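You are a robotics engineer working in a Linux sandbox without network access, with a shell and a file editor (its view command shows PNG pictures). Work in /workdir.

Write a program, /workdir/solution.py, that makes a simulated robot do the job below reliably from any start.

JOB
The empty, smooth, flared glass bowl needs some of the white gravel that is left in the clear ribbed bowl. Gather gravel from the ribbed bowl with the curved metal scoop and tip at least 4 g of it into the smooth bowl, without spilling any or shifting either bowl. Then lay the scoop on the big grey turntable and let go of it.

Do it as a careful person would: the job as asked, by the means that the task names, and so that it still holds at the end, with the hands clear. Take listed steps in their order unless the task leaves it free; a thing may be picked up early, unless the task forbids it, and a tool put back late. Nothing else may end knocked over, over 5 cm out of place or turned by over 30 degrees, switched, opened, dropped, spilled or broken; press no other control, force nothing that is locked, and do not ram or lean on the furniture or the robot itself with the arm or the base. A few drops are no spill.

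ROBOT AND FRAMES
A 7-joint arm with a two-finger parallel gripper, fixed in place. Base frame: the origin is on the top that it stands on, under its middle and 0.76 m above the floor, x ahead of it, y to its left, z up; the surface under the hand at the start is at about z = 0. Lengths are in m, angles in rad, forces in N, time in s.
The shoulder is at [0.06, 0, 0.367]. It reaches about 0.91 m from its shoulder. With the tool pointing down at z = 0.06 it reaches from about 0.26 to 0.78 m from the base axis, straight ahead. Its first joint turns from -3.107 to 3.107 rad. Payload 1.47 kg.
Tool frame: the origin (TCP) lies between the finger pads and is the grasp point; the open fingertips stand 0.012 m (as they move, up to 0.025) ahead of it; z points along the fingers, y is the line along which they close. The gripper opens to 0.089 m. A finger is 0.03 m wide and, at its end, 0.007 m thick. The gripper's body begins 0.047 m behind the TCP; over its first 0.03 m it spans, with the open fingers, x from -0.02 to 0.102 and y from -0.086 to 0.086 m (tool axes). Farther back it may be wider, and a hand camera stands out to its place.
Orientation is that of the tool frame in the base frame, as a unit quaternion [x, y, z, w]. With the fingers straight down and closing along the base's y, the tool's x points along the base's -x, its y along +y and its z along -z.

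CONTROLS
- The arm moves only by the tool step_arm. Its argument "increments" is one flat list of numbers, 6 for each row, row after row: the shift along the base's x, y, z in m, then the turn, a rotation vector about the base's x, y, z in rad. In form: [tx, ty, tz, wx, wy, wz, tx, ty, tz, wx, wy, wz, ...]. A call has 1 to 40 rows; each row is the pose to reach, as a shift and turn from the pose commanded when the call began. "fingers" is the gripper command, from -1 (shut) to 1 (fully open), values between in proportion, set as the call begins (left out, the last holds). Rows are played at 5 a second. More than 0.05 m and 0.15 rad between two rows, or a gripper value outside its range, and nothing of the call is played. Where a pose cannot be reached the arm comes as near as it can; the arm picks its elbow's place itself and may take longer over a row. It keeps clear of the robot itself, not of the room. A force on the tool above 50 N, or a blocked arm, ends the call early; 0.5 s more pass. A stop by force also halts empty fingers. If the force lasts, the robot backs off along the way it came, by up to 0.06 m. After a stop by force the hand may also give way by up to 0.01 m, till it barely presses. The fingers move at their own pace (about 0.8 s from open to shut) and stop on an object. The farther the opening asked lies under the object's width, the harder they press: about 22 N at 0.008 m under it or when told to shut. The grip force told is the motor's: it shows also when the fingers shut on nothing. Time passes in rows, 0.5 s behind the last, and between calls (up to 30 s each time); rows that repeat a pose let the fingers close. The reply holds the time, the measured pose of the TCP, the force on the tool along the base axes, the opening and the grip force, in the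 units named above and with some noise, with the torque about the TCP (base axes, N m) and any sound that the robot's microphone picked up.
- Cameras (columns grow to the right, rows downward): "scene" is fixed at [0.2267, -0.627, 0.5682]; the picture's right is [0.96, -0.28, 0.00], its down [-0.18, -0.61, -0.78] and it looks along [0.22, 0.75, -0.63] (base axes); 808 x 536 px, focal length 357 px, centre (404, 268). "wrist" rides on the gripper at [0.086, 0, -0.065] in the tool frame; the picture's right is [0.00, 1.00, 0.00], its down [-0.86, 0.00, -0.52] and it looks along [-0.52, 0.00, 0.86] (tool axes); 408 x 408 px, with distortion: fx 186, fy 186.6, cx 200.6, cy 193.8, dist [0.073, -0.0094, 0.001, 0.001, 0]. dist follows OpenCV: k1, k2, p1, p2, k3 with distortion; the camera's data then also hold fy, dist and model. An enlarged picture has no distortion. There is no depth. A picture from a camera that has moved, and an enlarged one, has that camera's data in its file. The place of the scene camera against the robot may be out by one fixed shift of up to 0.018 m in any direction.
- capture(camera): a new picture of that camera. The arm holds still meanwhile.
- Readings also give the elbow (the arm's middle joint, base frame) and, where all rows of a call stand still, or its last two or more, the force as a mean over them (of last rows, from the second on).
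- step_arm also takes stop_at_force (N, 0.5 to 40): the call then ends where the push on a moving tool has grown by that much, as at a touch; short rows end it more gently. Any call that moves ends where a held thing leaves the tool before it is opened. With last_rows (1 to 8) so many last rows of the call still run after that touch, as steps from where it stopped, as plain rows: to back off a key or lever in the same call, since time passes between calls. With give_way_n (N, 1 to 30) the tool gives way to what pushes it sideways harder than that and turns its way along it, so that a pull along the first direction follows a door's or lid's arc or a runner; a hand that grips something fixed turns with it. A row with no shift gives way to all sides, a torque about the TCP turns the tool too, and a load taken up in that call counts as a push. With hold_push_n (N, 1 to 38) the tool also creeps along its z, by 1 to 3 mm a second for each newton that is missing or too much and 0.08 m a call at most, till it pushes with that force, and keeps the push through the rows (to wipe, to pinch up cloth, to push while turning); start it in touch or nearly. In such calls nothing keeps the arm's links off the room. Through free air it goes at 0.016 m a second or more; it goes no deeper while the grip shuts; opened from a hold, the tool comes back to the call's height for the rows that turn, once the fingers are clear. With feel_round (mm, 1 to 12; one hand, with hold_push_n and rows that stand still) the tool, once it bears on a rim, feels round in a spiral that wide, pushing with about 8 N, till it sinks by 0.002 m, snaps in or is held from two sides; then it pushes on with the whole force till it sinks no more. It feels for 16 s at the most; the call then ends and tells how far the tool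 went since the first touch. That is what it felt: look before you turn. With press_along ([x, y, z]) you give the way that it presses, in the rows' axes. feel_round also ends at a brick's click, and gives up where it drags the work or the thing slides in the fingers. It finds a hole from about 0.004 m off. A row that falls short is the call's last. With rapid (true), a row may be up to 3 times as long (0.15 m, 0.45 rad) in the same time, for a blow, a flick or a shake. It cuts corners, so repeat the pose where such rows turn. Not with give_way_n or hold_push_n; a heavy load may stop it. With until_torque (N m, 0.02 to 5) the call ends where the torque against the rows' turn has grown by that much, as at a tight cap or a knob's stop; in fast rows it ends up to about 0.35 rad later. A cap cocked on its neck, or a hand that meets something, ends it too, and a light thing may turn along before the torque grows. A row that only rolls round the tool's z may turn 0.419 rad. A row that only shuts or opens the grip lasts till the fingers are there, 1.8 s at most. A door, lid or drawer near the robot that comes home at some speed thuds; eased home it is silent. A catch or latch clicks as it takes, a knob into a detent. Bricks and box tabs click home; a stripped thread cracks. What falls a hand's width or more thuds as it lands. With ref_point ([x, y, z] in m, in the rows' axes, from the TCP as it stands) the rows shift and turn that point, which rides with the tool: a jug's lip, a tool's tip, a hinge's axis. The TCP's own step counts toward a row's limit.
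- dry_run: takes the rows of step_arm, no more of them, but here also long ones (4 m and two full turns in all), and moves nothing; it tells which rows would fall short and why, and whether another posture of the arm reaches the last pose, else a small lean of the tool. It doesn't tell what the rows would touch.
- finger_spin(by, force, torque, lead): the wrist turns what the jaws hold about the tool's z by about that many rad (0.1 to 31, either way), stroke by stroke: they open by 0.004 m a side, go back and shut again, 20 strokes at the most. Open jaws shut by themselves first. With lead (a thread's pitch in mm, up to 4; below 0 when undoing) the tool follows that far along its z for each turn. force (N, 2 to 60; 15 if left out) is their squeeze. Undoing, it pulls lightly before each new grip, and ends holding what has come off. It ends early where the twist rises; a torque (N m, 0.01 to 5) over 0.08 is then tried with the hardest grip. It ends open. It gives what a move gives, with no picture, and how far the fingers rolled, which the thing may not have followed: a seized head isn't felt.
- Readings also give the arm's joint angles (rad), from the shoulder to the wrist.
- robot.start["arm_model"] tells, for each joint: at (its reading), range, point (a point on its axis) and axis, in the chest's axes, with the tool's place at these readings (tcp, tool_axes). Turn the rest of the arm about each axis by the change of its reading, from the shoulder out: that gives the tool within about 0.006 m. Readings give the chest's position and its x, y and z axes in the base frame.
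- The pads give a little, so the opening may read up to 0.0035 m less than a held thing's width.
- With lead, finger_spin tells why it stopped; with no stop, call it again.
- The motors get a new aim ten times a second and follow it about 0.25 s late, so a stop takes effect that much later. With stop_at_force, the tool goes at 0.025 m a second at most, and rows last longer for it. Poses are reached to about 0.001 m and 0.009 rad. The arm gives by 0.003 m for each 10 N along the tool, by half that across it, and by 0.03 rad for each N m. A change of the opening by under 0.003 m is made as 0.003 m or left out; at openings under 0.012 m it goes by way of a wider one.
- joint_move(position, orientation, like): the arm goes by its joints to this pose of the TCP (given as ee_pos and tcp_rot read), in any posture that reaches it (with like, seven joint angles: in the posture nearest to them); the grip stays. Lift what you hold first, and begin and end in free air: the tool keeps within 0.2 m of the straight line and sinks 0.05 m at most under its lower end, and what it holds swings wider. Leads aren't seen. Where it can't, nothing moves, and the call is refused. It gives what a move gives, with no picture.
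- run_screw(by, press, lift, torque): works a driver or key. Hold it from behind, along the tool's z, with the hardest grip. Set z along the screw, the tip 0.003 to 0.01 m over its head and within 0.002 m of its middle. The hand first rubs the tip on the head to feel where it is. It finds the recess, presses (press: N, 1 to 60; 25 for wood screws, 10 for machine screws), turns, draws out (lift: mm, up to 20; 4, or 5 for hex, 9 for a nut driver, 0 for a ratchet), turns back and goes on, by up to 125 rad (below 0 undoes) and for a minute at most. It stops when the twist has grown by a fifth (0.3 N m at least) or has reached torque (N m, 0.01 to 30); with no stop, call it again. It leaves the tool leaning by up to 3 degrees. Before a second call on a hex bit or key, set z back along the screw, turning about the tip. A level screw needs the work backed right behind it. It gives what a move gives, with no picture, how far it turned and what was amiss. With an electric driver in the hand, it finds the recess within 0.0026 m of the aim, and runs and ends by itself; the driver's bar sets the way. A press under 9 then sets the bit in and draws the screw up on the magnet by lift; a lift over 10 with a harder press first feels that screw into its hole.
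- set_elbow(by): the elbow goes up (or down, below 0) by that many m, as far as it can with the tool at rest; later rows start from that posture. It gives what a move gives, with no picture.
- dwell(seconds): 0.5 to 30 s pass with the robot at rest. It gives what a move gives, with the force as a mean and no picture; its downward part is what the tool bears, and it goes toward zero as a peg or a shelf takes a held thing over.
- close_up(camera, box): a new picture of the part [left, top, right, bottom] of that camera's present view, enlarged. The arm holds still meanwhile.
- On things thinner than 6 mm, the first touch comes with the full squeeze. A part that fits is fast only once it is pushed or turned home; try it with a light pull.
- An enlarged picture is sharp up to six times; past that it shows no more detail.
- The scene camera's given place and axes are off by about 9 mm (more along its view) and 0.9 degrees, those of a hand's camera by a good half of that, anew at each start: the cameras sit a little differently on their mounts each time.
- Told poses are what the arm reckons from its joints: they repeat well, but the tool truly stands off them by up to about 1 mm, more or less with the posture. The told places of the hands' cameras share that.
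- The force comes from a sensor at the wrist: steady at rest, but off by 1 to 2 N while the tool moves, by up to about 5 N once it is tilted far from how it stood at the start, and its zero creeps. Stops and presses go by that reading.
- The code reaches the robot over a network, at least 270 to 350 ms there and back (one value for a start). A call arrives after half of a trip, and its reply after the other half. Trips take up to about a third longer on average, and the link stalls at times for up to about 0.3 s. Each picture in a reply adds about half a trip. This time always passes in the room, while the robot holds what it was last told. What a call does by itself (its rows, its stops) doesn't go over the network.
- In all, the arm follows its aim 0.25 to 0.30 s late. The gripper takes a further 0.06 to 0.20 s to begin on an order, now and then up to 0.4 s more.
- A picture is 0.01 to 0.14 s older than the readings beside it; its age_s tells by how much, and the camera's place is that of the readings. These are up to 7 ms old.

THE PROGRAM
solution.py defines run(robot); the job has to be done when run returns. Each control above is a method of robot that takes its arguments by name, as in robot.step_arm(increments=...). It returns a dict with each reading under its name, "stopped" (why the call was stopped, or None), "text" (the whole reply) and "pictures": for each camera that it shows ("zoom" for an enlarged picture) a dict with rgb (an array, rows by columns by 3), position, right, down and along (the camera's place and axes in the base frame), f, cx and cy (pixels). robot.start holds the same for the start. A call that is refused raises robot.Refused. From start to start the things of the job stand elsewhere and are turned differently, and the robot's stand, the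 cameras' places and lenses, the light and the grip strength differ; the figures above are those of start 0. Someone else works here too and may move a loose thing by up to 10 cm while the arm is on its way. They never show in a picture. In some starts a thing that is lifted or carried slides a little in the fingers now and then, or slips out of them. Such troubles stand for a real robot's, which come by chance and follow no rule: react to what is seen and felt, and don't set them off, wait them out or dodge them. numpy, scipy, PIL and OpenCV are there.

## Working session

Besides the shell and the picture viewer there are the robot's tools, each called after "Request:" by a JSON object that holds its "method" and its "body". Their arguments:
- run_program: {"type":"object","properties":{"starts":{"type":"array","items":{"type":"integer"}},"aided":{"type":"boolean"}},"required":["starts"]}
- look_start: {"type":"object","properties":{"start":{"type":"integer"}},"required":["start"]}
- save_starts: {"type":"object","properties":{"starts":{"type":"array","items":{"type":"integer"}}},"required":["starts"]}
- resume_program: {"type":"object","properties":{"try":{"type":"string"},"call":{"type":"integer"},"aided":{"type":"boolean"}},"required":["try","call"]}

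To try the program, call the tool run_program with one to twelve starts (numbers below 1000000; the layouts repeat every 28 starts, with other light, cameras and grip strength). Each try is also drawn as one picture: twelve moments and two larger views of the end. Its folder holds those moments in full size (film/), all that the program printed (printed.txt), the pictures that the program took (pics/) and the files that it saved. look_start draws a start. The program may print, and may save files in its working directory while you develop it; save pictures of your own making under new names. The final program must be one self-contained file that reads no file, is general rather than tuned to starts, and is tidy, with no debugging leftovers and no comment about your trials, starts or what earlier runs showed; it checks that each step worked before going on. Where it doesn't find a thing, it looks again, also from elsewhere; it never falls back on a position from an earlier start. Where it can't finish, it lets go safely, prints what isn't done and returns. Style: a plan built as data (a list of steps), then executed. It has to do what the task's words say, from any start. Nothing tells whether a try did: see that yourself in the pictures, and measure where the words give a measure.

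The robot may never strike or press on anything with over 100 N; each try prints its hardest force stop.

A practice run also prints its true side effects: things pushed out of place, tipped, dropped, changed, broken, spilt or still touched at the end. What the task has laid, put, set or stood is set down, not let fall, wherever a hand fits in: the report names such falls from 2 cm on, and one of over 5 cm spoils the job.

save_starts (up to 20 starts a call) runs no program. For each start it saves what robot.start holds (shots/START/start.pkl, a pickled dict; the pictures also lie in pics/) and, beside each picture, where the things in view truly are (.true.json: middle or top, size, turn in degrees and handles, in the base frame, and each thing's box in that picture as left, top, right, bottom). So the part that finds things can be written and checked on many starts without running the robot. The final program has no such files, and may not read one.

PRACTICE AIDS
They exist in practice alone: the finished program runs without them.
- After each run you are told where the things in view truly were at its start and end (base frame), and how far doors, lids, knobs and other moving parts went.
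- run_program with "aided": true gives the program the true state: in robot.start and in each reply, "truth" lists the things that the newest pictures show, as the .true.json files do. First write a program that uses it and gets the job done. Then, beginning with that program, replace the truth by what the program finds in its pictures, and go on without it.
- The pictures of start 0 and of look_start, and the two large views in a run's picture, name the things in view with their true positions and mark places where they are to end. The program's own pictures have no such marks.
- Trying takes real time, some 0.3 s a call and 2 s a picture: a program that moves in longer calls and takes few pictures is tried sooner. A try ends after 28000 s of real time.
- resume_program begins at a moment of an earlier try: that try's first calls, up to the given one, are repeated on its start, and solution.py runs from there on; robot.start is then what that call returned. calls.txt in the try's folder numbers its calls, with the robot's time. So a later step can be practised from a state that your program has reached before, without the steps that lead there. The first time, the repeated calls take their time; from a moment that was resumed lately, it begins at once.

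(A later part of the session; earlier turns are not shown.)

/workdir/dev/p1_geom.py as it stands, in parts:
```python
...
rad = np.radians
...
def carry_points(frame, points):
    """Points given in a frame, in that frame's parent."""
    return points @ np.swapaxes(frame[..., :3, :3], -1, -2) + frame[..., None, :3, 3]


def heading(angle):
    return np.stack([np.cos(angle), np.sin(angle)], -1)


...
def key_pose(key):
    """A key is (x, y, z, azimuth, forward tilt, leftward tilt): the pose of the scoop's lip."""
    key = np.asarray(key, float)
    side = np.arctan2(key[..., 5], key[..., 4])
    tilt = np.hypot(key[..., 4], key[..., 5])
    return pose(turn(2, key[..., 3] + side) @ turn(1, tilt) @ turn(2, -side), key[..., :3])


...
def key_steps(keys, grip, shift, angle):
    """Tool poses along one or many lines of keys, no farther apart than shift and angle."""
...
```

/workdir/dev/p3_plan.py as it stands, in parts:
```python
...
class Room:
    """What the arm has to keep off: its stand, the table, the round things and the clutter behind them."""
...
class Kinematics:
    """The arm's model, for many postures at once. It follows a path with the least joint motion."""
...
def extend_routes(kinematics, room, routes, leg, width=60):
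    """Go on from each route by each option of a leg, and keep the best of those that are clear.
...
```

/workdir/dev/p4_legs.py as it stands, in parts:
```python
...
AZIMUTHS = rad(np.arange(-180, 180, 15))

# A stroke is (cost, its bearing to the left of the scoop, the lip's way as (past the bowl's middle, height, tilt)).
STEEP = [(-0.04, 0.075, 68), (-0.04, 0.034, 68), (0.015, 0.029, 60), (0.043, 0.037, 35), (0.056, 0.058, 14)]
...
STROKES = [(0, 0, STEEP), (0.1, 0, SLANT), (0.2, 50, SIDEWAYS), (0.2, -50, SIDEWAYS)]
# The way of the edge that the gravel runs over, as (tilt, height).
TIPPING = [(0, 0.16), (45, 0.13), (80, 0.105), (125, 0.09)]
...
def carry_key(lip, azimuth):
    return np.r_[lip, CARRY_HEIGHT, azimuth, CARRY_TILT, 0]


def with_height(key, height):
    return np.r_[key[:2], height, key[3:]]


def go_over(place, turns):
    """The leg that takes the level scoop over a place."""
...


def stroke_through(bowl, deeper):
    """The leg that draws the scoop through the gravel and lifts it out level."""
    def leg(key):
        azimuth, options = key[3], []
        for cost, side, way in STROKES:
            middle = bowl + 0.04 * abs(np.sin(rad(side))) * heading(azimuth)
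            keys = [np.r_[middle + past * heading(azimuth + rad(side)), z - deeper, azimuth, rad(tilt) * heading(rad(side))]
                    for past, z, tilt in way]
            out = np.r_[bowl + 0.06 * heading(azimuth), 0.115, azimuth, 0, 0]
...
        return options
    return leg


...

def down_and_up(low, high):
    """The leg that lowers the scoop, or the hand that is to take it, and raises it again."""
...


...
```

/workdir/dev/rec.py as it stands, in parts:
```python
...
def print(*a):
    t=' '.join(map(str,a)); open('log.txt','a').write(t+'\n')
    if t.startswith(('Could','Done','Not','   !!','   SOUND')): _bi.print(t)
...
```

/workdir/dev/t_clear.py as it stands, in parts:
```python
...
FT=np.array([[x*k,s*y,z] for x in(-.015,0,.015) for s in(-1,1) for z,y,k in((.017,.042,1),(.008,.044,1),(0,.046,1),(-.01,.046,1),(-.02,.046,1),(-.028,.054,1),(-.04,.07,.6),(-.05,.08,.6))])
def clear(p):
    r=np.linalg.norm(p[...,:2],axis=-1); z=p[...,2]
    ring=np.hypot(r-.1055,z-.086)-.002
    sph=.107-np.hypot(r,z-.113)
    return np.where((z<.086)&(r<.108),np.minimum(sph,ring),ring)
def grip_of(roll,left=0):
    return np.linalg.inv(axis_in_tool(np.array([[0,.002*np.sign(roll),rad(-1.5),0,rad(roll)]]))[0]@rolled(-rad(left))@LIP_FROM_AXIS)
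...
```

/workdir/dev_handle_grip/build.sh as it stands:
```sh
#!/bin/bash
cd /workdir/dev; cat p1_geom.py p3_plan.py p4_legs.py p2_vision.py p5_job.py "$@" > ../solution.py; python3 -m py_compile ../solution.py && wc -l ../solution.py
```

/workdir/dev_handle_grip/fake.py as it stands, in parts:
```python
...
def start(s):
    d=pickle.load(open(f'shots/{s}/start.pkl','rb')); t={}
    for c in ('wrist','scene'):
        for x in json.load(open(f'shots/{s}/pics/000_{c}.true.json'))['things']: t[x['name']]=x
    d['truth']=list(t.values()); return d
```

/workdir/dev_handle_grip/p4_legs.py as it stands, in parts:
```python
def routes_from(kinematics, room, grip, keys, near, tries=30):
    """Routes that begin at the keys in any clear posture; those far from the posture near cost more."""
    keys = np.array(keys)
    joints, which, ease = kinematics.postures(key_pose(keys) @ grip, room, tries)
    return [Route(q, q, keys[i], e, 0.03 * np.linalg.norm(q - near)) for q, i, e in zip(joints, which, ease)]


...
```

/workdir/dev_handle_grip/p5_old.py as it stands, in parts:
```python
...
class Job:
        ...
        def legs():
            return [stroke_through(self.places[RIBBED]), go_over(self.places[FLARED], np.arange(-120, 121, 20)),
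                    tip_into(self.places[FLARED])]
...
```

```bash
cd /workdir/dev; python3 - <<'E'
p=open('p4_legs.py').read()
old=p[p.index('# A stroke is (cost'):p.index('# The way of the edge that the gravel')]
new='''# The way of the edge that cuts through the top of the gravel, as (past the bowl's middle, height).
CUTTING = [(-0.03, 0.078), (-0.03, 0.038), (0.02, 0.034), (0.045, 0.043), (0.055, 0.065)]
# A stroke is (cost, its bearing to the left of the scoop, the tilts on that way). Sideways strokes reach farther.
STROKES = [(0, 0, (66, 66, 60, 36, 15)), (0.1, 0, (55, 55, 50, 33, 14))] + [
    (0.006 * abs(side), side, (66, 66, 60, 42, 21)) for side in (35, -35, 43, -43)]
'''
p=p.replace(old,new)
old=p[p.index('def stroke_through'):p.index('def down_and_up')]
new='''def edge_key(edge, point, azimuth, tilt, side):
    """The key that puts a point of the blade's edge at a point of the room, with the scoop tilted toward a bearing."""
    attitude = np.r_[azimuth, rad(tilt) * heading(side)]
    return np.r_[point - key_pose(np.r_[0, 0, 0, attitude])[:3, :3] @ edge, attitude]


def stroke_through(bowl, deeper):
    """The leg that draws the scoop through the gravel and lifts it out level.

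    A sideways stroke keeps to the far side of the bowl, so that the lower finger stays off the rim.
    """
    def leg(key):
        azimuth, options = key[3], []
        for cost, side, tilts in STROKES:
            sine, way = np.sin(rad(side)), azimuth + rad(side)
            edge = np.array([-0.024 * sine ** 2, 0.039 * sine, 0.007 + 0.019 * sine ** 2])
            middle = bowl + 0.04 * sine * abs(sine) * heading(way - np.pi / 2)
            keys = [edge_key(edge, np.r_[middle + past * heading(way), height - deeper], azimuth, tilt, rad(side))
                    for (past, height), tilt in zip(CUTTING, tilts)]
            out = np.r_[bowl + 0.06 * heading(azimuth), 0.115, azimuth, 0, 0]
            options.append((cost, [with_height(keys[0], 0.125), *keys, out, carry_key(out[:2], azimuth)]))
        return options
    return leg


def tip_into(bowl):
    """The leg that tips the scoop over a bowl, ahead or to a side, and then lifts it away."""
    def leg(key):
        options = []
        for side in rad([0, 35, -35, 60, -60]):
            edge = np.array([-0.008, 0.033 * np.sin(side), 0.028])
            for drift in rad([0, 45, -45]):
                keys = [edge_key(edge, np.r_[bowl, height], key[3] + drift * (tilt / TIPPING[-1][0]) ** 2, tilt, side)
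                        for tilt, height in TIPPING]
                options.append((0.1 * abs(side) + 0.05 * abs(drift), [*keys, with_height(keys[-1], 0.16)]))
        return options
    return leg


'''
p=p.replace(old,new)
open('p4_legs.py','w').write(p)
E
cat > t_far.py <<'E'
import sys,time; sys.path.insert(0,'dev'); import fake; from t_clear import *
def thing(rep,name):
    for t in rep['truth']:
        if t['name']==name: return t
for s in map(int,sys.argv[2:]):
    st=fake.start(s); K=Kinematics(st); q0=np.array(st['joint angles'])
    pl={RIBBED:np.array(thing(st,'ribbed bowl')['centre'][:2]),FLARED:np.array(thing(st,'flared bowl')['centre'][:2]),TURNTABLE:np.array(thing(st,'turntable')['top'][:2])}
    room=Room(pl,st['pictures']['scene']['position']); out=[]
    for roll in eval(sys.argv[1]):
        G=grip_of(roll); t=time.time()
        R=routes_from(K,room,G,[carry_key(pl[RIBBED],a) for a in AZIMUTHS],q0)
        for leg in (stroke_through(pl[RIBBED],0),go_over(pl[FLARED],np.arange(-120,121,20)),tip_into(pl[FLARED])):
            R=extend_routes(K,room,R,leg)
        if R:
            k=R[0].legs[0]; f=min(clear(carry_points(T,FT)).min() for T in key_steps(k,G,.01,.05))
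        out.append('%d: %s'%(roll,R and '%.2f %s f%d'%(R[0].ease,np.degrees(k[2,3:]).round(),f*1e3)))
    print(s,' | '.join(out),'%.1fs'%(time.time()-t),flush=True)
E
cd ..; python3 dev/t_clear.py | cut -c1-170; python3 dev/t_far.py "(-18,-11,11,18)" 11 12 17 21 24
```

```text
[66.  0.]
2  57(x -39 y  0) z 77 f 79  83  83  79 |  49(x   0 y  0) z 64 f 66  71  71  66 |  37(x   0 y  0) z 50 f 55  59  59  55
3  25(x   0 y  0) z 37 f 43  47  47  43 |  29(x   0 y  0) z 36 f 45  49  49  45 |  28(x   0 y  0) z 34 f 49  53  53  49
4  24(x   0 y  0) z 33 f 55  59  59  55 |  25(x   0 y  0) z 36 f 49  53  53  49 |  24(x   0 y  0) z 39 f 43  47  47  43
5  23(x   0 y  0) z 42 f 39  43  43  39 |  27(x   0 y  0) z 50 f 33  38  38  33 |  30(x   0 y  0) z 57 f 29  33  33  29
6  32(x-129 y  0) z 64 f 23  28  28  23 |  34(x-129 y  0) z 83 f 28  32  32  28 |  38(x-129 y  0) z 99 f 33  37  37  33
[55.  0.]
2  49(x -49 y  0) z 77 f 66  72  72  66 |  41(x -59 y  0) z 64 f 54  59  59  54 |  33(x -74 y  0) z 50 f 41  45  45  41
3  25(x -84 y  0) z 37 f 27  32  32  27 |  29(x   0 y  0) z 36 f 27  32  32  27 |  28(x   0 y  0) z 34 f 29  35  35  29
4  24(x   0 y  0) z 33 f 37  42  42  37 |  25(x   0 y  0) z 36 f 36  40  40  36 |  24(x   0 y  0) z 39 f 35  39  39  35
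5  23(x   0 y  0) z 42 f 34  38  38  34 |  27(x   0 y  0) z 50 f 30  34  34  30 |  30(x   0 y  0) z 57 f 26  30  30  26
6  31(x-129 y -5) z 64 f 20  26  26  20 |  33(x-129 y  0) z 82 f 26  31  31  26 |  37(x-129 y  0) z 99 f 33  37  37  33
[54. 38.]
2  43(x -15 y-21) z 78 f 55  55  53  50 |  37(x   0 y -1) z 65 f 43  42  40  38 |  27(x   0 y  0) z 51 f 31  30  28  26
3  17(x   0 y  0) z 38 f 20  19  15  13 |  21(x   0 y  0) z 37 f 26  25  22  19 |  23(x   0 y  0) z 35 f 31  31  28  22
4  20(x   0 y  1) z 34 f 34  34  27  20 |  21(x   0 y  1) z 36 f 34  34  28  21 |  20(x   0 y  1) z 39 f 34  34  29  21
5  19(x   0 y  1) z 41 f 33  33  27  19 |  22(x   0 y  1) z 48 f 33  33  28  19 |  25(x   0 y  0) z 54 f 33  32  26  18
6  28(x   0 y  0) z 61 f 33  31  23  16 |  37(x-129 y 10) z 81 f 34  37  31  24 |  39(x-129 y  5) z 98 f 36  40  37  32
[ 54. -38.]
[48. 45.]
2  36(x  -3 y-14) z 78 f 45  45  44  43 |  30(x   0 y -1) z 65 f 34  33  31  30 |  22(x   0 y  0) z 52 f 23  23  19  17
3  13(x   0 y  0) z 38 f 17  17  10   6 |  18(x   0 y  0) z 37 f 25  25  15   8 |  19(x   0 y  0) z 35 f 29  28  14   7
4  18(x   0 y  1) z 34 f 30  30  12   6 |  18(x   0 y  1) z 36 f 30  30  14   7 |  18(x   0 y  1) z 39 f 30  30  15   7
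5  17(x   0 y  1) z 41 f 30  30  14   6 |  20(x   0 y  1) z 47 f 30  30  16   7 |  22(x   0 y  0) z 53 f 31  30  18   7
6  24(x   0 y  0) z 59 f 31  30  18   7 |  37(x   0 y  0) z 79 f 33  36  28  20 |  39(x-129 y  5) z 98 f 36  40  36  31
[ 48. -45.]
11 -18: 0.72 [-75.  54. -38.] f649 | -11: 0.45 [-60.  48. -45.] f631 | 11: 0.61 [30. 54. 38.] f639 | 18: 0.72 [30. 54. 38.] f637 0.6s
12 -18: 0.99 [15. 48. 45.] f581 | -11: 1.21 [-75.  54. -38.] f593 | 11: 1.01 [15. 54. 38.] f567 | 18: 1.32 [-60.  48. -45.] f587 0.9s
17 -18: 0.12 [-15.  48. -45.] f646 | -11: 0.32 [-15.  48. -45.] f648 | 11: 0.20 [75. 48. 45.] f654 | 18: 0.12 [75. 48. 45.] f653 0.5s
21 -18: 0.72 [-15.  54. -38.] f620 | -11: 0.66 [-15.  54. -38.] f621 | 11: 0.62 [75. 54. 38.] f625 | 18: 0.72 [75. 54. 38.] f623 0.6s
24 -18: 0.55 [-15.  54. -38.] f629 | -11: 0.45 [-15.  48. -45.] f631 | 11: 0.45 [75. 48. 45.] f639 | 18: 0.65 [75. 54. 38.] f637 0.8s
```

```bash
cd /workdir; ls; ls dev; wc -l dev/p*.py; cat dev/build.sh
```

```text
__pycache__
dev
dev_handle_grip
lay.py
pics
runs
shots
solution.py
start0
base.py
build.sh
data.py
dbg.py
drv.py
dry.py
e1.py
e10.py
e2.py
e3.py
e4.py
e5.py
e6.py
e7.py
e8.py
e9.py
eyes_truth.py
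fake.py
fit_scoop.py
kin.py
lg.sh
lib.py
mont.py
only_survey.py
ortho.py
p1_geom.py
p2_old.py
p2_vision.py
p3_plan.py
p4_legs.py
p5_job.py
p5_old.py
rec.py
solution_018.py
t_blade.py
t_cal.py
t_clear.py
t_far.py
t_find.py
t_kin.py
t_legs.py
t_loc.py
t_loc2.py
t_peb.py
t_pres.py
t_pres2.py
t_slide.py
t_stroke.py
t_turn.py
x_slide.py
  137 dev/p1_geom.py
  249 dev/p2_old.py
  351 dev/p2_vision.py
  245 dev/p3_plan.py
  145 dev/p4_legs.py
  459 dev/p5_job.py
  313 dev/p5_old.py
 1899 total
#!/bin/bash
cd /workdir/dev; cat p1_geom.py p3_plan.py p4_legs.py p2_vision.py p5_job.py "$@" > ../solution.py; python3 -m py_compile ../solution.py && wc -l ../solution.py
```

```bash
cd /workdir/dev; cat p1_geom.py p3_plan.py
```

```text
from contextlib import suppress
from dataclasses import dataclass
from functools import partial

import cv2
import numpy as np
from scipy.optimize import least_squares
from scipy.spatial.transform import Rotation

rad = np.radians


class Failed(Exception):
    """A step didn't work."""


class ScoopLost(Failed):
    """The scoop is no longer in the fingers."""


# ---------------------------------------------------------------- the things

@dataclass(frozen=True)
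class Thing:
    """A thing's size and looks.

    Its outline has to agree with a picture by sure to be recognised, and by near to be followed to a new place.
    grain bounds how grainy its middle looks.
    """
    name: str
    radius: float
    height: float
    sure: float
    near: float
    grain: tuple = None


RIBBED = Thing("ribbed bowl", 0.107, 0.087, 0.65, 0.72, (0.025, 1.0))
FLARED = Thing("smooth bowl", 0.089, 0.093, 0.8, 0.66)
TURNTABLE = Thing("turntable", 0.118, 0.027, 0.68, 0.62, (0.0, 0.015))
SCOOP = Thing("scoop", 0.11, 0.035, 0.77, 0.76)
THINGS = (RIBBED, TURNTABLE, FLARED, SCOOP)

PEBBLE_RADIUS = 0.004
PEBBLE_GRAMS = 0.85
WANTED_GRAMS = 4.0

# Scoop frame: x from the handle to the lip, z up, origin under the middle of its length.
SCOOP_LIP = np.array([0.1095, 0.0, 0.0])
HANDLE_HEIGHT = 0.025


# ---------------------------------------------------------------- poses

def turn(axis, angle):
    """Rotation matrices about the x (0), y (1) or z (2) axis."""
    angle = np.asarray(angle, float)
    i, j = (axis + 1) % 3, (axis + 2) % 3
    out = np.zeros(angle.shape + (3, 3))
    out[..., axis, axis] = 1
    out[..., i, i] = out[..., j, j] = np.cos(angle)
    out[..., j, i] = np.sin(angle)
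    out[..., i, j] = -np.sin(angle)
    return out


def pose(rotation, position):
    out = np.zeros(np.shape(rotation)[:-2] + (4, 4))
    out[..., :3, :3] = rotation
    out[..., :3, 3] = position
    out[..., 3, 3] = 1
    return out


def carry_points(frame, points):
    """Points given in a frame, in that frame's parent."""
    return points @ np.swapaxes(frame[..., :3, :3], -1, -2) + frame[..., None, :3, 3]


def heading(angle):
    return np.stack([np.cos(angle), np.sin(angle)], -1)


def wrap(angle):
    return (angle + np.pi) % (2 * np.pi) - np.pi


def leaning_tool(lean):
    """Tool axes with the camera on the +x side and the fingers leaning that way from straight down."""
    return turn(1, -lean) @ np.diag([1.0, -1.0, -1.0])


def key_pose(key):
    """A key is (x, y, z, azimuth, forward tilt, leftward tilt): the pose of the scoop's lip."""
    key = np.asarray(key, float)
    side = np.arctan2(key[..., 5], key[..., 4])
    tilt = np.hypot(key[..., 4], key[..., 5])
    return pose(turn(2, key[..., 3] + side) @ turn(1, tilt) @ turn(2, -side), key[..., :3])


def grip_at(x, z, lean):
    """The tool's pose in the lip's frame when its TCP is at (x, z) of the scoop."""
    return pose(leaning_tool(lean), np.array([x, 0.0, z]) - SCOOP_LIP)


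def key_steps(keys, grip, shift, angle):
    """Tool poses along one or many lines of keys, no farther apart than shift and angle."""
    keys = np.asarray(keys, float)
    out = []
    for i in range(keys.shape[-2] - 1):
        a, b = keys[..., i, :], keys[..., i + 1, :]
        probe = key_pose([a + (b - a) * t for t in np.linspace(0, 1, 9)]) @ grip
        length = np.linalg.norm(np.diff(probe[..., :3, 3], axis=0), axis=-1).sum(0).max()
        length = max(length, np.linalg.norm((b - a)[..., :3], axis=-1).max())
        swing = np.linalg.norm((b - a)[..., 3:], axis=-1).max()
        count = max(1, int(np.ceil(max(length / shift, swing / angle))))
        out += [key_pose(a + (b - a) * k / count) @ grip for k in range(1, count + 1)]
    return out


def pose_key(frame):
    """The key of a pose of the lip."""
    up = frame[:3, 2]
    way, tilt = np.arctan2(up[1], up[0]), np.arccos(np.clip(up[2], -1, 1))
    level = turn(2, way) @ turn(1, -tilt) @ turn(2, -way) @ frame[:3, :3]
    azimuth = np.arctan2(level[1, 0], level[0, 0])
    return np.r_[frame[:3, 3], azimuth, tilt * heading(way - azimuth)]


def pose_steps(first, last, shift, angle):
    """Poses on the straight way from the first to the last, no farther apart than shift and angle."""
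    move = last[:3, 3] - first[:3, 3]
    spin = Rotation.from_matrix(last[:3, :3] @ first[:3, :3].T).as_rotvec()
    count = max(1, int(np.ceil(max(np.linalg.norm(move) / shift, np.linalg.norm(spin) / angle))))
    return [pose(Rotation.from_rotvec(share * spin).as_matrix() @ first[:3, :3], first[:3, 3] + share * move)
            for share in np.arange(1, count + 1) / count]


# ---------------------------------------------------------------- the arm and the room

# Balls (x, y, z, radius) in the tool frame that cover the hand, its camera, the last link and the fingers' knuckles.
HAND_BALLS = np.array([
    [0, 0.03, -0.07, 0.026], [0, -0.03, -0.07, 0.026], [0, 0, -0.115, 0.045],
    [-0.043, 0, -0.118, 0.03], [0.092, 0, -0.075, 0.025],
    [0, 0, -0.165, 0.05], [0, 0, -0.24, 0.058], [0, 0.062, -0.05, 0.018], [0, -0.062, -0.05, 0.018]])
CAMERA_BALL = 4
FINGER_BALLS = np.array([[0, 0.035, 0, 0.025], [0, -0.035, 0, 0.025]])
WRIST_RADIUS = 0.058
LINK_RADIUS = 0.065


def gap_to_segment(points, a, b):
    ab = (b - a)[:, None]
    t = np.clip(((points - a[:, None]) * ab).sum(-1) / (ab * ab).sum(-1), 0, 1)
    return np.linalg.norm(points - a[:, None] - t[..., None] * ab, axis=-1)


def gap_to_prism(side, above):
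    """Distance to an upright solid, from how far a point is beside it and above it."""
    return np.hypot(np.maximum(side, 0), np.maximum(above, 0)) + np.minimum(np.maximum(side, above), 0)


class Room:
    """What the arm has to keep off: its stand, the table, the round things and the clutter behind them."""

    def __init__(self, places, scene_camera):
        self.places = {thing: place for thing, place in places.items() if thing is not SCOOP}
        self.scene_camera = scene_camera
        self.row = None
        if RIBBED in places and TURNTABLE in places:
            along = places[TURNTABLE] - places[RIBBED]
            along = along / np.linalg.norm(along)
            back = np.array([-along[1], along[0]])
            self.row = (places[TURNTABLE], along, back * np.sign(back @ places[TURNTABLE]))

    def stand_gap(self, points):
        x, y, z = np.moveaxis(points, -1, 0)
        plate = gap_to_prism(gap_to_prism(np.abs(x) - 0.14, np.abs(y - 0.045) - 0.17), z - 0.1)
        return np.minimum(plate, np.hypot(x + 0.1, y - 0.17) - 0.035)

    def gap_on_table(self, points):
        """How far points on the table are from the things, the stand and the bounds of the free strip."""
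        xy = points[..., :2]
        origin, along, back = self.row
        behind = (xy - origin) @ back
        gaps = [np.linalg.norm(xy - place, axis=-1) - thing.radius for thing, place in self.places.items()]
        return np.min(gaps + [self.stand_gap(points), 0.42 + behind, -behind, 0.16 - (xy - origin) @ along], axis=0)

    def gap(self, points):
        xy, z = points[..., :2], points[..., 2]
        gaps = [z, self.stand_gap(points), np.linalg.norm(points - self.scene_camera, axis=-1) - 0.06]
        for thing, place in self.places.items():
            gaps.append(gap_to_prism(np.linalg.norm(xy - place, axis=-1) - thing.radius, z - thing.height))
        if self.row is None:
            far = np.linalg.norm(xy, axis=-1)
            gaps += [z - 0.25, gap_to_prism(0.55 - far, z - 0.42), 0.69 - far]
        else:
            origin, along, back = self.row
            past, behind = (xy - origin) @ along, (xy - origin) @ back
            gaps += [gap_to_prism(0.12 - behind, z - 0.13), gap_to_prism(0.16 - behind, z - 0.24),
                     gap_to_prism(0.13 - past, z - 0.05), 0.42 - behind,
                     gap_to_prism(gap_to_prism(0.1 - behind, 0.2 - past), z - 0.45)]
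        return np.min(gaps, axis=0)


class Kinematics:
    """The arm's model, for many postures at once. It follows a path with the least joint motion."""

    def __init__(self, start):
        model = start["arm_model"]
        chest = pose(np.array(start["chest axes"]).T, start["chest position"])
        self.zero = np.array(model["at"])
        self.low, self.high = np.array(model["range"]).T
        self.points = carry_points(chest, np.array(model["point"]))
        self.axes = np.array(model["axis"]) @ chest[:3, :3].T
        self.axes /= np.linalg.norm(self.axes, axis=1, keepdims=True)
        self.cross = np.swapaxes(np.cross(self.axes[:, None], np.eye(3)), 1, 2)
        self.tool = chest @ pose(Rotation.from_matrix(np.array(model["tool_axes"]).T).as_matrix(), model["tcp"])

    def forward(self, joints):
        angle = (joints - self.zero)[..., None, None]
        spins = np.eye(3) + np.sin(angle) * self.cross + (1 - np.cos(angle)) * (self.cross @ self.cross)
        rotation, shift = np.tile(np.eye(3), (len(joints), 1, 1)), np.zeros((len(joints), 3))
        points, axes = [], []
        for i in range(7):
            points.append(rotation @ self.points[i] + shift)
            axes.append(rotation @ self.axes[i])
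            rotation = rotation @ spins[:, i]
            shift = points[-1] - rotation @ self.points[i]
        return pose(rotation, shift) @ self.tool, np.stack(points, 1), np.stack(axes, 1)

    @staticmethod
    def miss(tool, aim):
        spin = aim[..., :3, :3] @ np.swapaxes(tool[:, :3, :3], 1, 2)
        axis = np.stack([spin[:, 2, 1] - spin[:, 1, 2], spin[:, 0, 2] - spin[:, 2, 0], spin[:, 1, 0] - spin[:, 0, 1]], 1)
        size = np.linalg.norm(axis, axis=1, keepdims=True) + 1e-9
        angle = np.arctan2(size, np.trace(spin, axis1=1, axis2=2)[:, None] - 1)
        return np.concatenate([aim[..., :3, 3] - tool[:, :3, 3], 0.3 * angle * axis / size], 1)

    def approach(self, joints, aim, rounds):
        for _ in range(rounds):
            tool, points, axes = self.forward(joints)
            jacobian = np.concatenate([np.cross(axes, tool[:, None, :3, 3] - points), 0.3 * axes], 2)
            square = np.swapaxes(jacobian, 1, 2) @ jacobian + 1e-4 * np.eye(6)
            step = (jacobian @ np.linalg.solve(square, self.miss(tool, aim)[..., None]))[..., 0]
            step /= np.maximum(1, np.abs(step).max(1, keepdims=True) / 0.5)
            joints = np.clip(joints + step, self.low, self.high)
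        return joints

    def ease(self, joints, aim, room):
        """How much room to spare each posture has at the aim: 0 is none, 1 is plenty."""
        tool, points, axes = self.forward(joints)
        shoulder, elbow, wrist = points[:, 1], points[:, 3], points[:, 5]
        ends = np.concatenate([carry_points(tool, HAND_BALLS[:, :3]),
                               np.stack([wrist + 0.03 * axes[:, 5], wrist - 0.03 * axes[:, 5]], 1)], 1)
        radii = np.r_[HAND_BALLS[:, 3], WRIST_RADIUS, WRIST_RADIUS]
        links = np.stack([elbow + t * (wrist - elbow) for t in (0, 0.25, 0.5, 0.75)], 1)
        foot = shoulder - [0, 0, 0.27]
        own = np.minimum(gap_to_segment(ends, foot, shoulder), gap_to_segment(ends, shoulder, elbow))
        forearm = gap_to_segment(ends[:, [CAMERA_BALL]], elbow, wrist)[:, 0]
        return np.min([
            (room.gap(ends) - radii).min(1) / 0.02,
            (room.gap(links).min(1) - LINK_RADIUS) / 0.05,
            ((own - radii).min(1) - 0.085) / 0.04,
            (gap_to_segment(links[:, 2:], foot, shoulder).min(1) - 0.085 - LINK_RADIUS) / 0.04,
            (forearm - 0.085) / 0.03,
            (np.minimum(joints - self.low, self.high - joints).min(1) - 0.08) / 0.3,
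            (joints[:, 3] - 0.6) / 0.35,
            (elbow[:, 2] - 0.33) / 0.08,
            (0.003 - np.linalg.norm(self.miss(tool, aim), axis=1)) / 0.002], axis=0)

    def free_ease(self, joints, room, load):
        """The ease in free air, where the balls that stand for the fingers or their load count too."""
        tool, points, _ = self.forward(joints)
        balls = carry_points(tool, load[:, :3])
        shoulder, elbow, wrist = points[:, 1], points[:, 3], points[:, 5]
        own = np.min([gap_to_segment(balls, a, b) for a, b in
                      ((shoulder - [0, 0, 0.27], shoulder), (shoulder, elbow), (elbow, wrist))], axis=0)
        return np.min([self.ease(joints, tool, room), ((room.gap(balls) - load[:, 3]).min(1) - 0.02) / 0.03,
                       ((own - load[:, 3]).min(1) - 0.09) / 0.04], axis=0)

    def line_ease(self, first, last, room, load):
        """The least ease on straight lines in joint space; a tight end doesn't count against its line."""
        first, last = np.broadcast_arrays(first, last)
        share = np.linspace(0, 1, int(np.abs(last - first).max() / 0.12) + 3)[:, None, None]
        ease = self.free_ease((first + share * (last - first)).reshape(-1, 7), room, load).reshape(len(share), -1)
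        return (ease + np.maximum(0, 0.4 - np.minimum(ease[0], ease[-1]))).min(0)

    def way(self, first, last, room, load):
        """Postures that lead from the first to the last one, straight or by way of a high one."""
        if self.line_ease(first[None], last[None], room, load)[0] > 0.2:
            return [last]
        random = np.random.default_rng(1)
        vias = first + random.uniform(0.2, 0.8, (1500, 1)) * (last - first)
        vias += random.normal(size=(1500, 7)) * random.uniform(0.1, 0.9, (1500, 1))
        vias = vias[self.free_ease(vias, room, load) > 0.7]
        vias = vias[np.argsort(np.linalg.norm(vias - first, axis=1) + np.linalg.norm(vias - last, axis=1))]
        for some in (vias[:40], vias[40:160]):
            if len(some):
                clear = np.minimum(self.line_ease(first, some, room, load), self.line_ease(some, last, room, load))
                if clear.max() > 0.2:
                    return [some[np.argmax(clear > 0.2)], last]
        return None

    def follow(self, joints, aims, room):
        """The last postures, the least ease on the way, and how far the joints went."""
        ease, travel = np.full(len(joints), np.inf), np.zeros(len(joints))
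        for aim in aims:
            moved = self.approach(joints, aim, 2)
            step = np.abs(moved - joints).max(1)
            joints, travel = moved, travel + step
            ease = np.min([ease, self.ease(joints, aim, room), (0.6 - step) / 0.25], axis=0)
        return joints, ease, travel

    def postures(self, aims, room, tries=40):
        """Distinct clear postures at each of the aims, with the index of their aim and their ease."""
        which = np.repeat(np.arange(len(aims)), tries)
        spread = np.random.default_rng(0).uniform(-1, 1, (len(which), 7))
        joints = np.array([0, 0.3, 0, 1.9, 0, 0.5, 0]) + spread * [0.9, 0.6, 1.2, 0.8, 2.8, 1.6, 2.8]
        joints[:, 0] += np.arctan2(aims[which, 1, 3], aims[which, 0, 3])
        joints = self.approach(np.clip(joints, self.low, self.high), aims[which], 25)
        ease = self.ease(joints, aims[which], room)
        keep = distinct(np.flatnonzero(ease > 0), ease, np.c_[which, np.round(joints / 0.7)])
        return joints[keep], which[keep], ease[keep]


def distinct(indices, worth, kinds):
    """The best index of each kind, best first."""
    indices = indices[np.argsort(-worth[indices], kind="stable")]
    return indices[np.sort(np.unique(kinds[indices], axis=0, return_index=True)[1])]


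@dataclass
class Route:
    """A way for the scoop in a grip through some legs: the first and last posture, and the keys of each leg."""
    grip: np.ndarray
    first: np.ndarray
    last: np.ndarray
    key: np.ndarray
    ease: float
    cost: float = 0.0
    legs: tuple = ()

    @property
    def worth(self):
        return min(self.ease, 1.0) - self.cost


def routes_from(kinematics, room, grip, keys, near, tries=30):
    """Routes that begin at the keys in any clear posture; those far from the posture near cost more."""
    keys = np.array(keys)
    joints, which, ease = kinematics.postures(key_pose(keys) @ grip, room, tries)
    return [Route(grip, q, q, keys[i], e, 0.05 * np.linalg.norm(q - near)) for q, i, e in zip(joints, which, ease)]


def extend_routes(kinematics, room, routes, leg, width=60):
    """Go on from each route by each option of a leg, and keep the best of those that are clear.

    leg(key) lists its options as (cost, keys), all with the same number of keys.
    """
    options = [(route, *option) for route in routes for option in leg(route.key)]
    if not options:
        return []
    grip = routes[0].grip
    keys = np.array([np.vstack([route.key, line]) for route, _, line in options])
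    joints = np.array([route.last for route, *_ in options])
    ease, travel = np.array([route.ease for route, *_ in options]), np.zeros(len(options))
    alive = np.arange(len(options))
    for i in range(keys.shape[1] - 1):
        aims = key_steps(keys[alive, i:i + 2], grip, 0.05, 0.16)
        joints[alive], spare, moved = kinematics.follow(joints[alive], aims, room)
        ease[alive] = np.minimum(ease[alive], spare)
        travel[alive] += moved
        alive = alive[ease[alive] > 0]
        if not len(alive):
            return []
    longer = [Route(grip, route.first, joints[i], keys[i, -1], ease[i], route.cost + cost + 0.015 * travel[i],
                    route.legs + (keys[i],))
              for i in alive for route, cost, _ in [options[i]]]
    kinds = np.c_[np.round(keys[alive, -1, 3:] / 0.1), np.round(joints[alive] / 0.7)]
    best = distinct(np.arange(len(longer)), np.array([route.worth for route in longer]), kinds)
    return [longer[i] for i in best[:width]]
```

```bash
cd /workdir/dev; cat p4_legs.py
```

```text
# ---------------------------------------------------------------- the scoop's paths

OPEN = 0.089


@dataclass(frozen=True)
class Hold:
    """A way to take the scoop: the tool's pose in the lip's frame, the opening before, and the gaps that it shuts to."""
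    grip: np.ndarray
    opening: float = OPEN
    gaps: tuple = (0.05, 0.08)


def turning_hold(x, lean, roll, side=0, **options):
    """A hold at x along the scoop; with a roll of 180 the camera is on the handle's side."""
    axis = np.array([x, 0, HANDLE_HEIGHT]) - SCOOP_LIP
    axes = turn(0, rad(side)) @ leaning_tool(rad(lean)) @ turn(2, rad(roll))
    return Hold(pose(axes, axis - (0.009 if side else 0.007 if lean else 0.003) * axes[:, 2]), **options)


# The round handle pivots between flat pads and slips past their edges. So the working hold takes the scoop
# across the back of its blade, where it balances, with the handle's end just under the hand.
WORKING_GRIP = grip_at(-0.003, 0.026, rad(47))
WORKING_HOLD = Hold(WORKING_GRIP)
# Holds that only serve to turn the scoop on the table, the best first.
TURNING_HOLDS = (
    [turning_hold(0.01, lean, roll) for lean, roll in ((0, 0), (25, 0), (0, 180), (-25, 180))]
    + [turning_hold(-0.085, lean, roll, opening=0.055, gaps=(0.014, 0.025))
       for lean, roll in ((25, 0), (0, 0), (-20, 180), (0, 180), (45, 0), (-40, 180))]
    + [turning_hold(-0.08, 0, roll, side, opening=0.04, gaps=(0.014, 0.025)) for side in (20, -20) for roll in (0, 180)])
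SCOOP_BALLS = np.c_[carry_points(np.linalg.inv(WORKING_GRIP), np.array([[x, 0, 0.018] for x in (-0.025, -0.065, -0.11, -0.2)])),
                    [0.04, 0.04, 0.055, 0.025]]
SCOOP_CORNERS = np.array([[0, 0, 0], [-0.02, 0.038, 0], [-0.02, -0.038, 0], [-0.075, 0.038, 0], [-0.075, -0.038, 0],
                          [-0.13, 0.038, 0], [-0.13, -0.038, 0], [-0.175, 0, 0], [-0.22, 0, 0]])
HOVER = 0.09
CARRY_HEIGHT = 0.16
CARRY_TILT = rad(-4)
AZIMUTHS = rad(np.arange(-180, 180, 15))

# The way of the edge that cuts through the top of the gravel, as (past the bowl's middle, height).
CUTTING = [(-0.03, 0.078), (-0.03, 0.038), (0.02, 0.034), (0.045, 0.043), (0.055, 0.065)]
# A stroke is (cost, its bearing to the left of the scoop, the tilts on that way). Sideways strokes reach farther.
STROKES = [(0, 0, (66, 66, 60, 36, 15)), (0.1, 0, (55, 55, 50, 33, 14))] + [
    (0.006 * abs(side), side, (66, 66, 60, 42, 21)) for side in (35, -35, 43, -43)]
# The way of the edge that the gravel runs over, as (tilt, height).
TIPPING = [(0, 0.16), (45, 0.13), (80, 0.105), (125, 0.09)]


def level_key(middle, azimuth, height):
    """The key of a level scoop whose middle is at the given place."""
    return np.r_[middle + SCOOP_LIP[0] * heading(azimuth), height, azimuth, 0, 0]


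def scoop_place(key):
    return np.r_[key[:2] - SCOOP_LIP[0] * heading(key[3]), key[3]]


def carry_key(lip, azimuth):
    return np.r_[lip, CARRY_HEIGHT, azimuth, CARRY_TILT, 0]


def with_height(key, height):
    return np.r_[key[:2], height, key[3:]]


def go_over(place, turns):
    """The leg that takes the level scoop over a place."""
    return lambda key: [(0.05 * abs(by), [carry_key(place, key[3] + by)]) for by in rad(turns)]


def edge_key(edge, point, azimuth, tilt, side):
    """The key that puts a point of the blade's edge at a point of the room, with the scoop tilted toward a bearing."""
    attitude = np.r_[azimuth, rad(tilt) * heading(side)]
    return np.r_[point - key_pose(np.r_[0, 0, 0, attitude])[:3, :3] @ edge, attitude]


def stroke_through(bowl, deeper):
    """The leg that draws the scoop through the gravel and lifts it out level.

    A sideways stroke keeps to the far side of the bowl, so that the lower finger stays off the rim.
    """
    def leg(key):
        azimuth, options = key[3], []
        for cost, side, tilts in STROKES:
            sine, way = np.sin(rad(side)), azimuth + rad(side)
            edge = np.array([-0.024 * sine ** 2, 0.039 * sine, 0.007 + 0.019 * sine ** 2])
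            middle = bowl + 0.04 * sine * abs(sine) * heading(way - np.pi / 2)
            keys = [edge_key(edge, np.r_[middle + past * heading(way), height - deeper], azimuth, tilt, rad(side))
                    for (past, height), tilt in zip(CUTTING, tilts)]
            out = np.r_[bowl + 0.06 * heading(azimuth), 0.115, azimuth, 0, 0]
            options.append((cost, [with_height(keys[0], 0.125), *keys, out, carry_key(out[:2], azimuth)]))
        return options
    return leg


def tip_into(bowl):
    """The leg that tips the scoop over a bowl, ahead or to a side, and then lifts it away."""
    def leg(key):
        options = []
        for side in rad([0, 35, -35, 60, -60]):
            edge = np.array([-0.008, 0.033 * np.sin(side), 0.028])
            for drift in rad([0, 45, -45]):
                keys = [edge_key(edge, np.r_[bowl, height], key[3] + drift * (tilt / TIPPING[-1][0]) ** 2, tilt, side)
                        for tilt, height in TIPPING]
                options.append((0.1 * abs(side) + 0.05 * abs(drift), [*keys, with_height(keys[-1], 0.16)]))
        return options
    return leg


def down_and_up(low, high):
    """The leg that lowers the scoop, or the hand that is to take it, and raises it again."""
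    return lambda key: [(0, [with_height(key, low), with_height(key, high)])]


def slide_keys(middle, azimuth, shift, by):
    """The scoop's way just over the table, as it shifts and turns about its middle."""
    return np.array([level_key(middle + np.sqrt(share) * shift, azimuth + share * by, 0.006)
                     for share in np.linspace(0, 1, 9) ** 1.5])


def better_rests(kinematics, room, middle, azimuth):
    """Near ways over the table, as (cost, keys), that end where the working grip has plenty of room."""
    shifts = [np.zeros(2)] + [far * heading(way) for far in (0.04, 0.08, 0.13, 0.19) for way in AZIMUTHS[::2]]
    moves = [(shift, by) for shift in shifts for by in rad(np.arange(-180, 181, 20))]
    ways = np.array([slide_keys(middle, azimuth, *move) for move in moves])
    points = carry_points(key_pose(ways), SCOOP_CORNERS)
    gaps = room.gap_on_table(points).min(2)
    free = np.flatnonzero((gaps.min(1) > np.minimum(gaps[:, 0] - 0.003, 0.018)) & (gaps[:, -1] > 0.035))
    if not len(free):
        return []
    rests = key_pose([with_height(ways[i, -1], 0) for i in free]) @ WORKING_GRIP
    _, which, ease = kinematics.postures(rests, room, tries=10)
    best = np.zeros(len(free))
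    np.maximum.at(best, which, ease)
    costs = [(2 * np.linalg.norm(moves[i][0]) + 0.08 * abs(moves[i][1]) + 1 - min(spare, 1), i)
             for i, spare in zip(free, best) if spare > 0.6]
    return [(cost, ways[i]) for cost, i in sorted(costs)[:60]]


def slide_along(ways):
    """The leg that moves the scoop along one of the ways, sets it down and raises the hand."""
    return lambda key: [(cost, [*way, with_height(way[-1], 0), with_height(way[-1], HOVER)]) for cost, way in ways]
```

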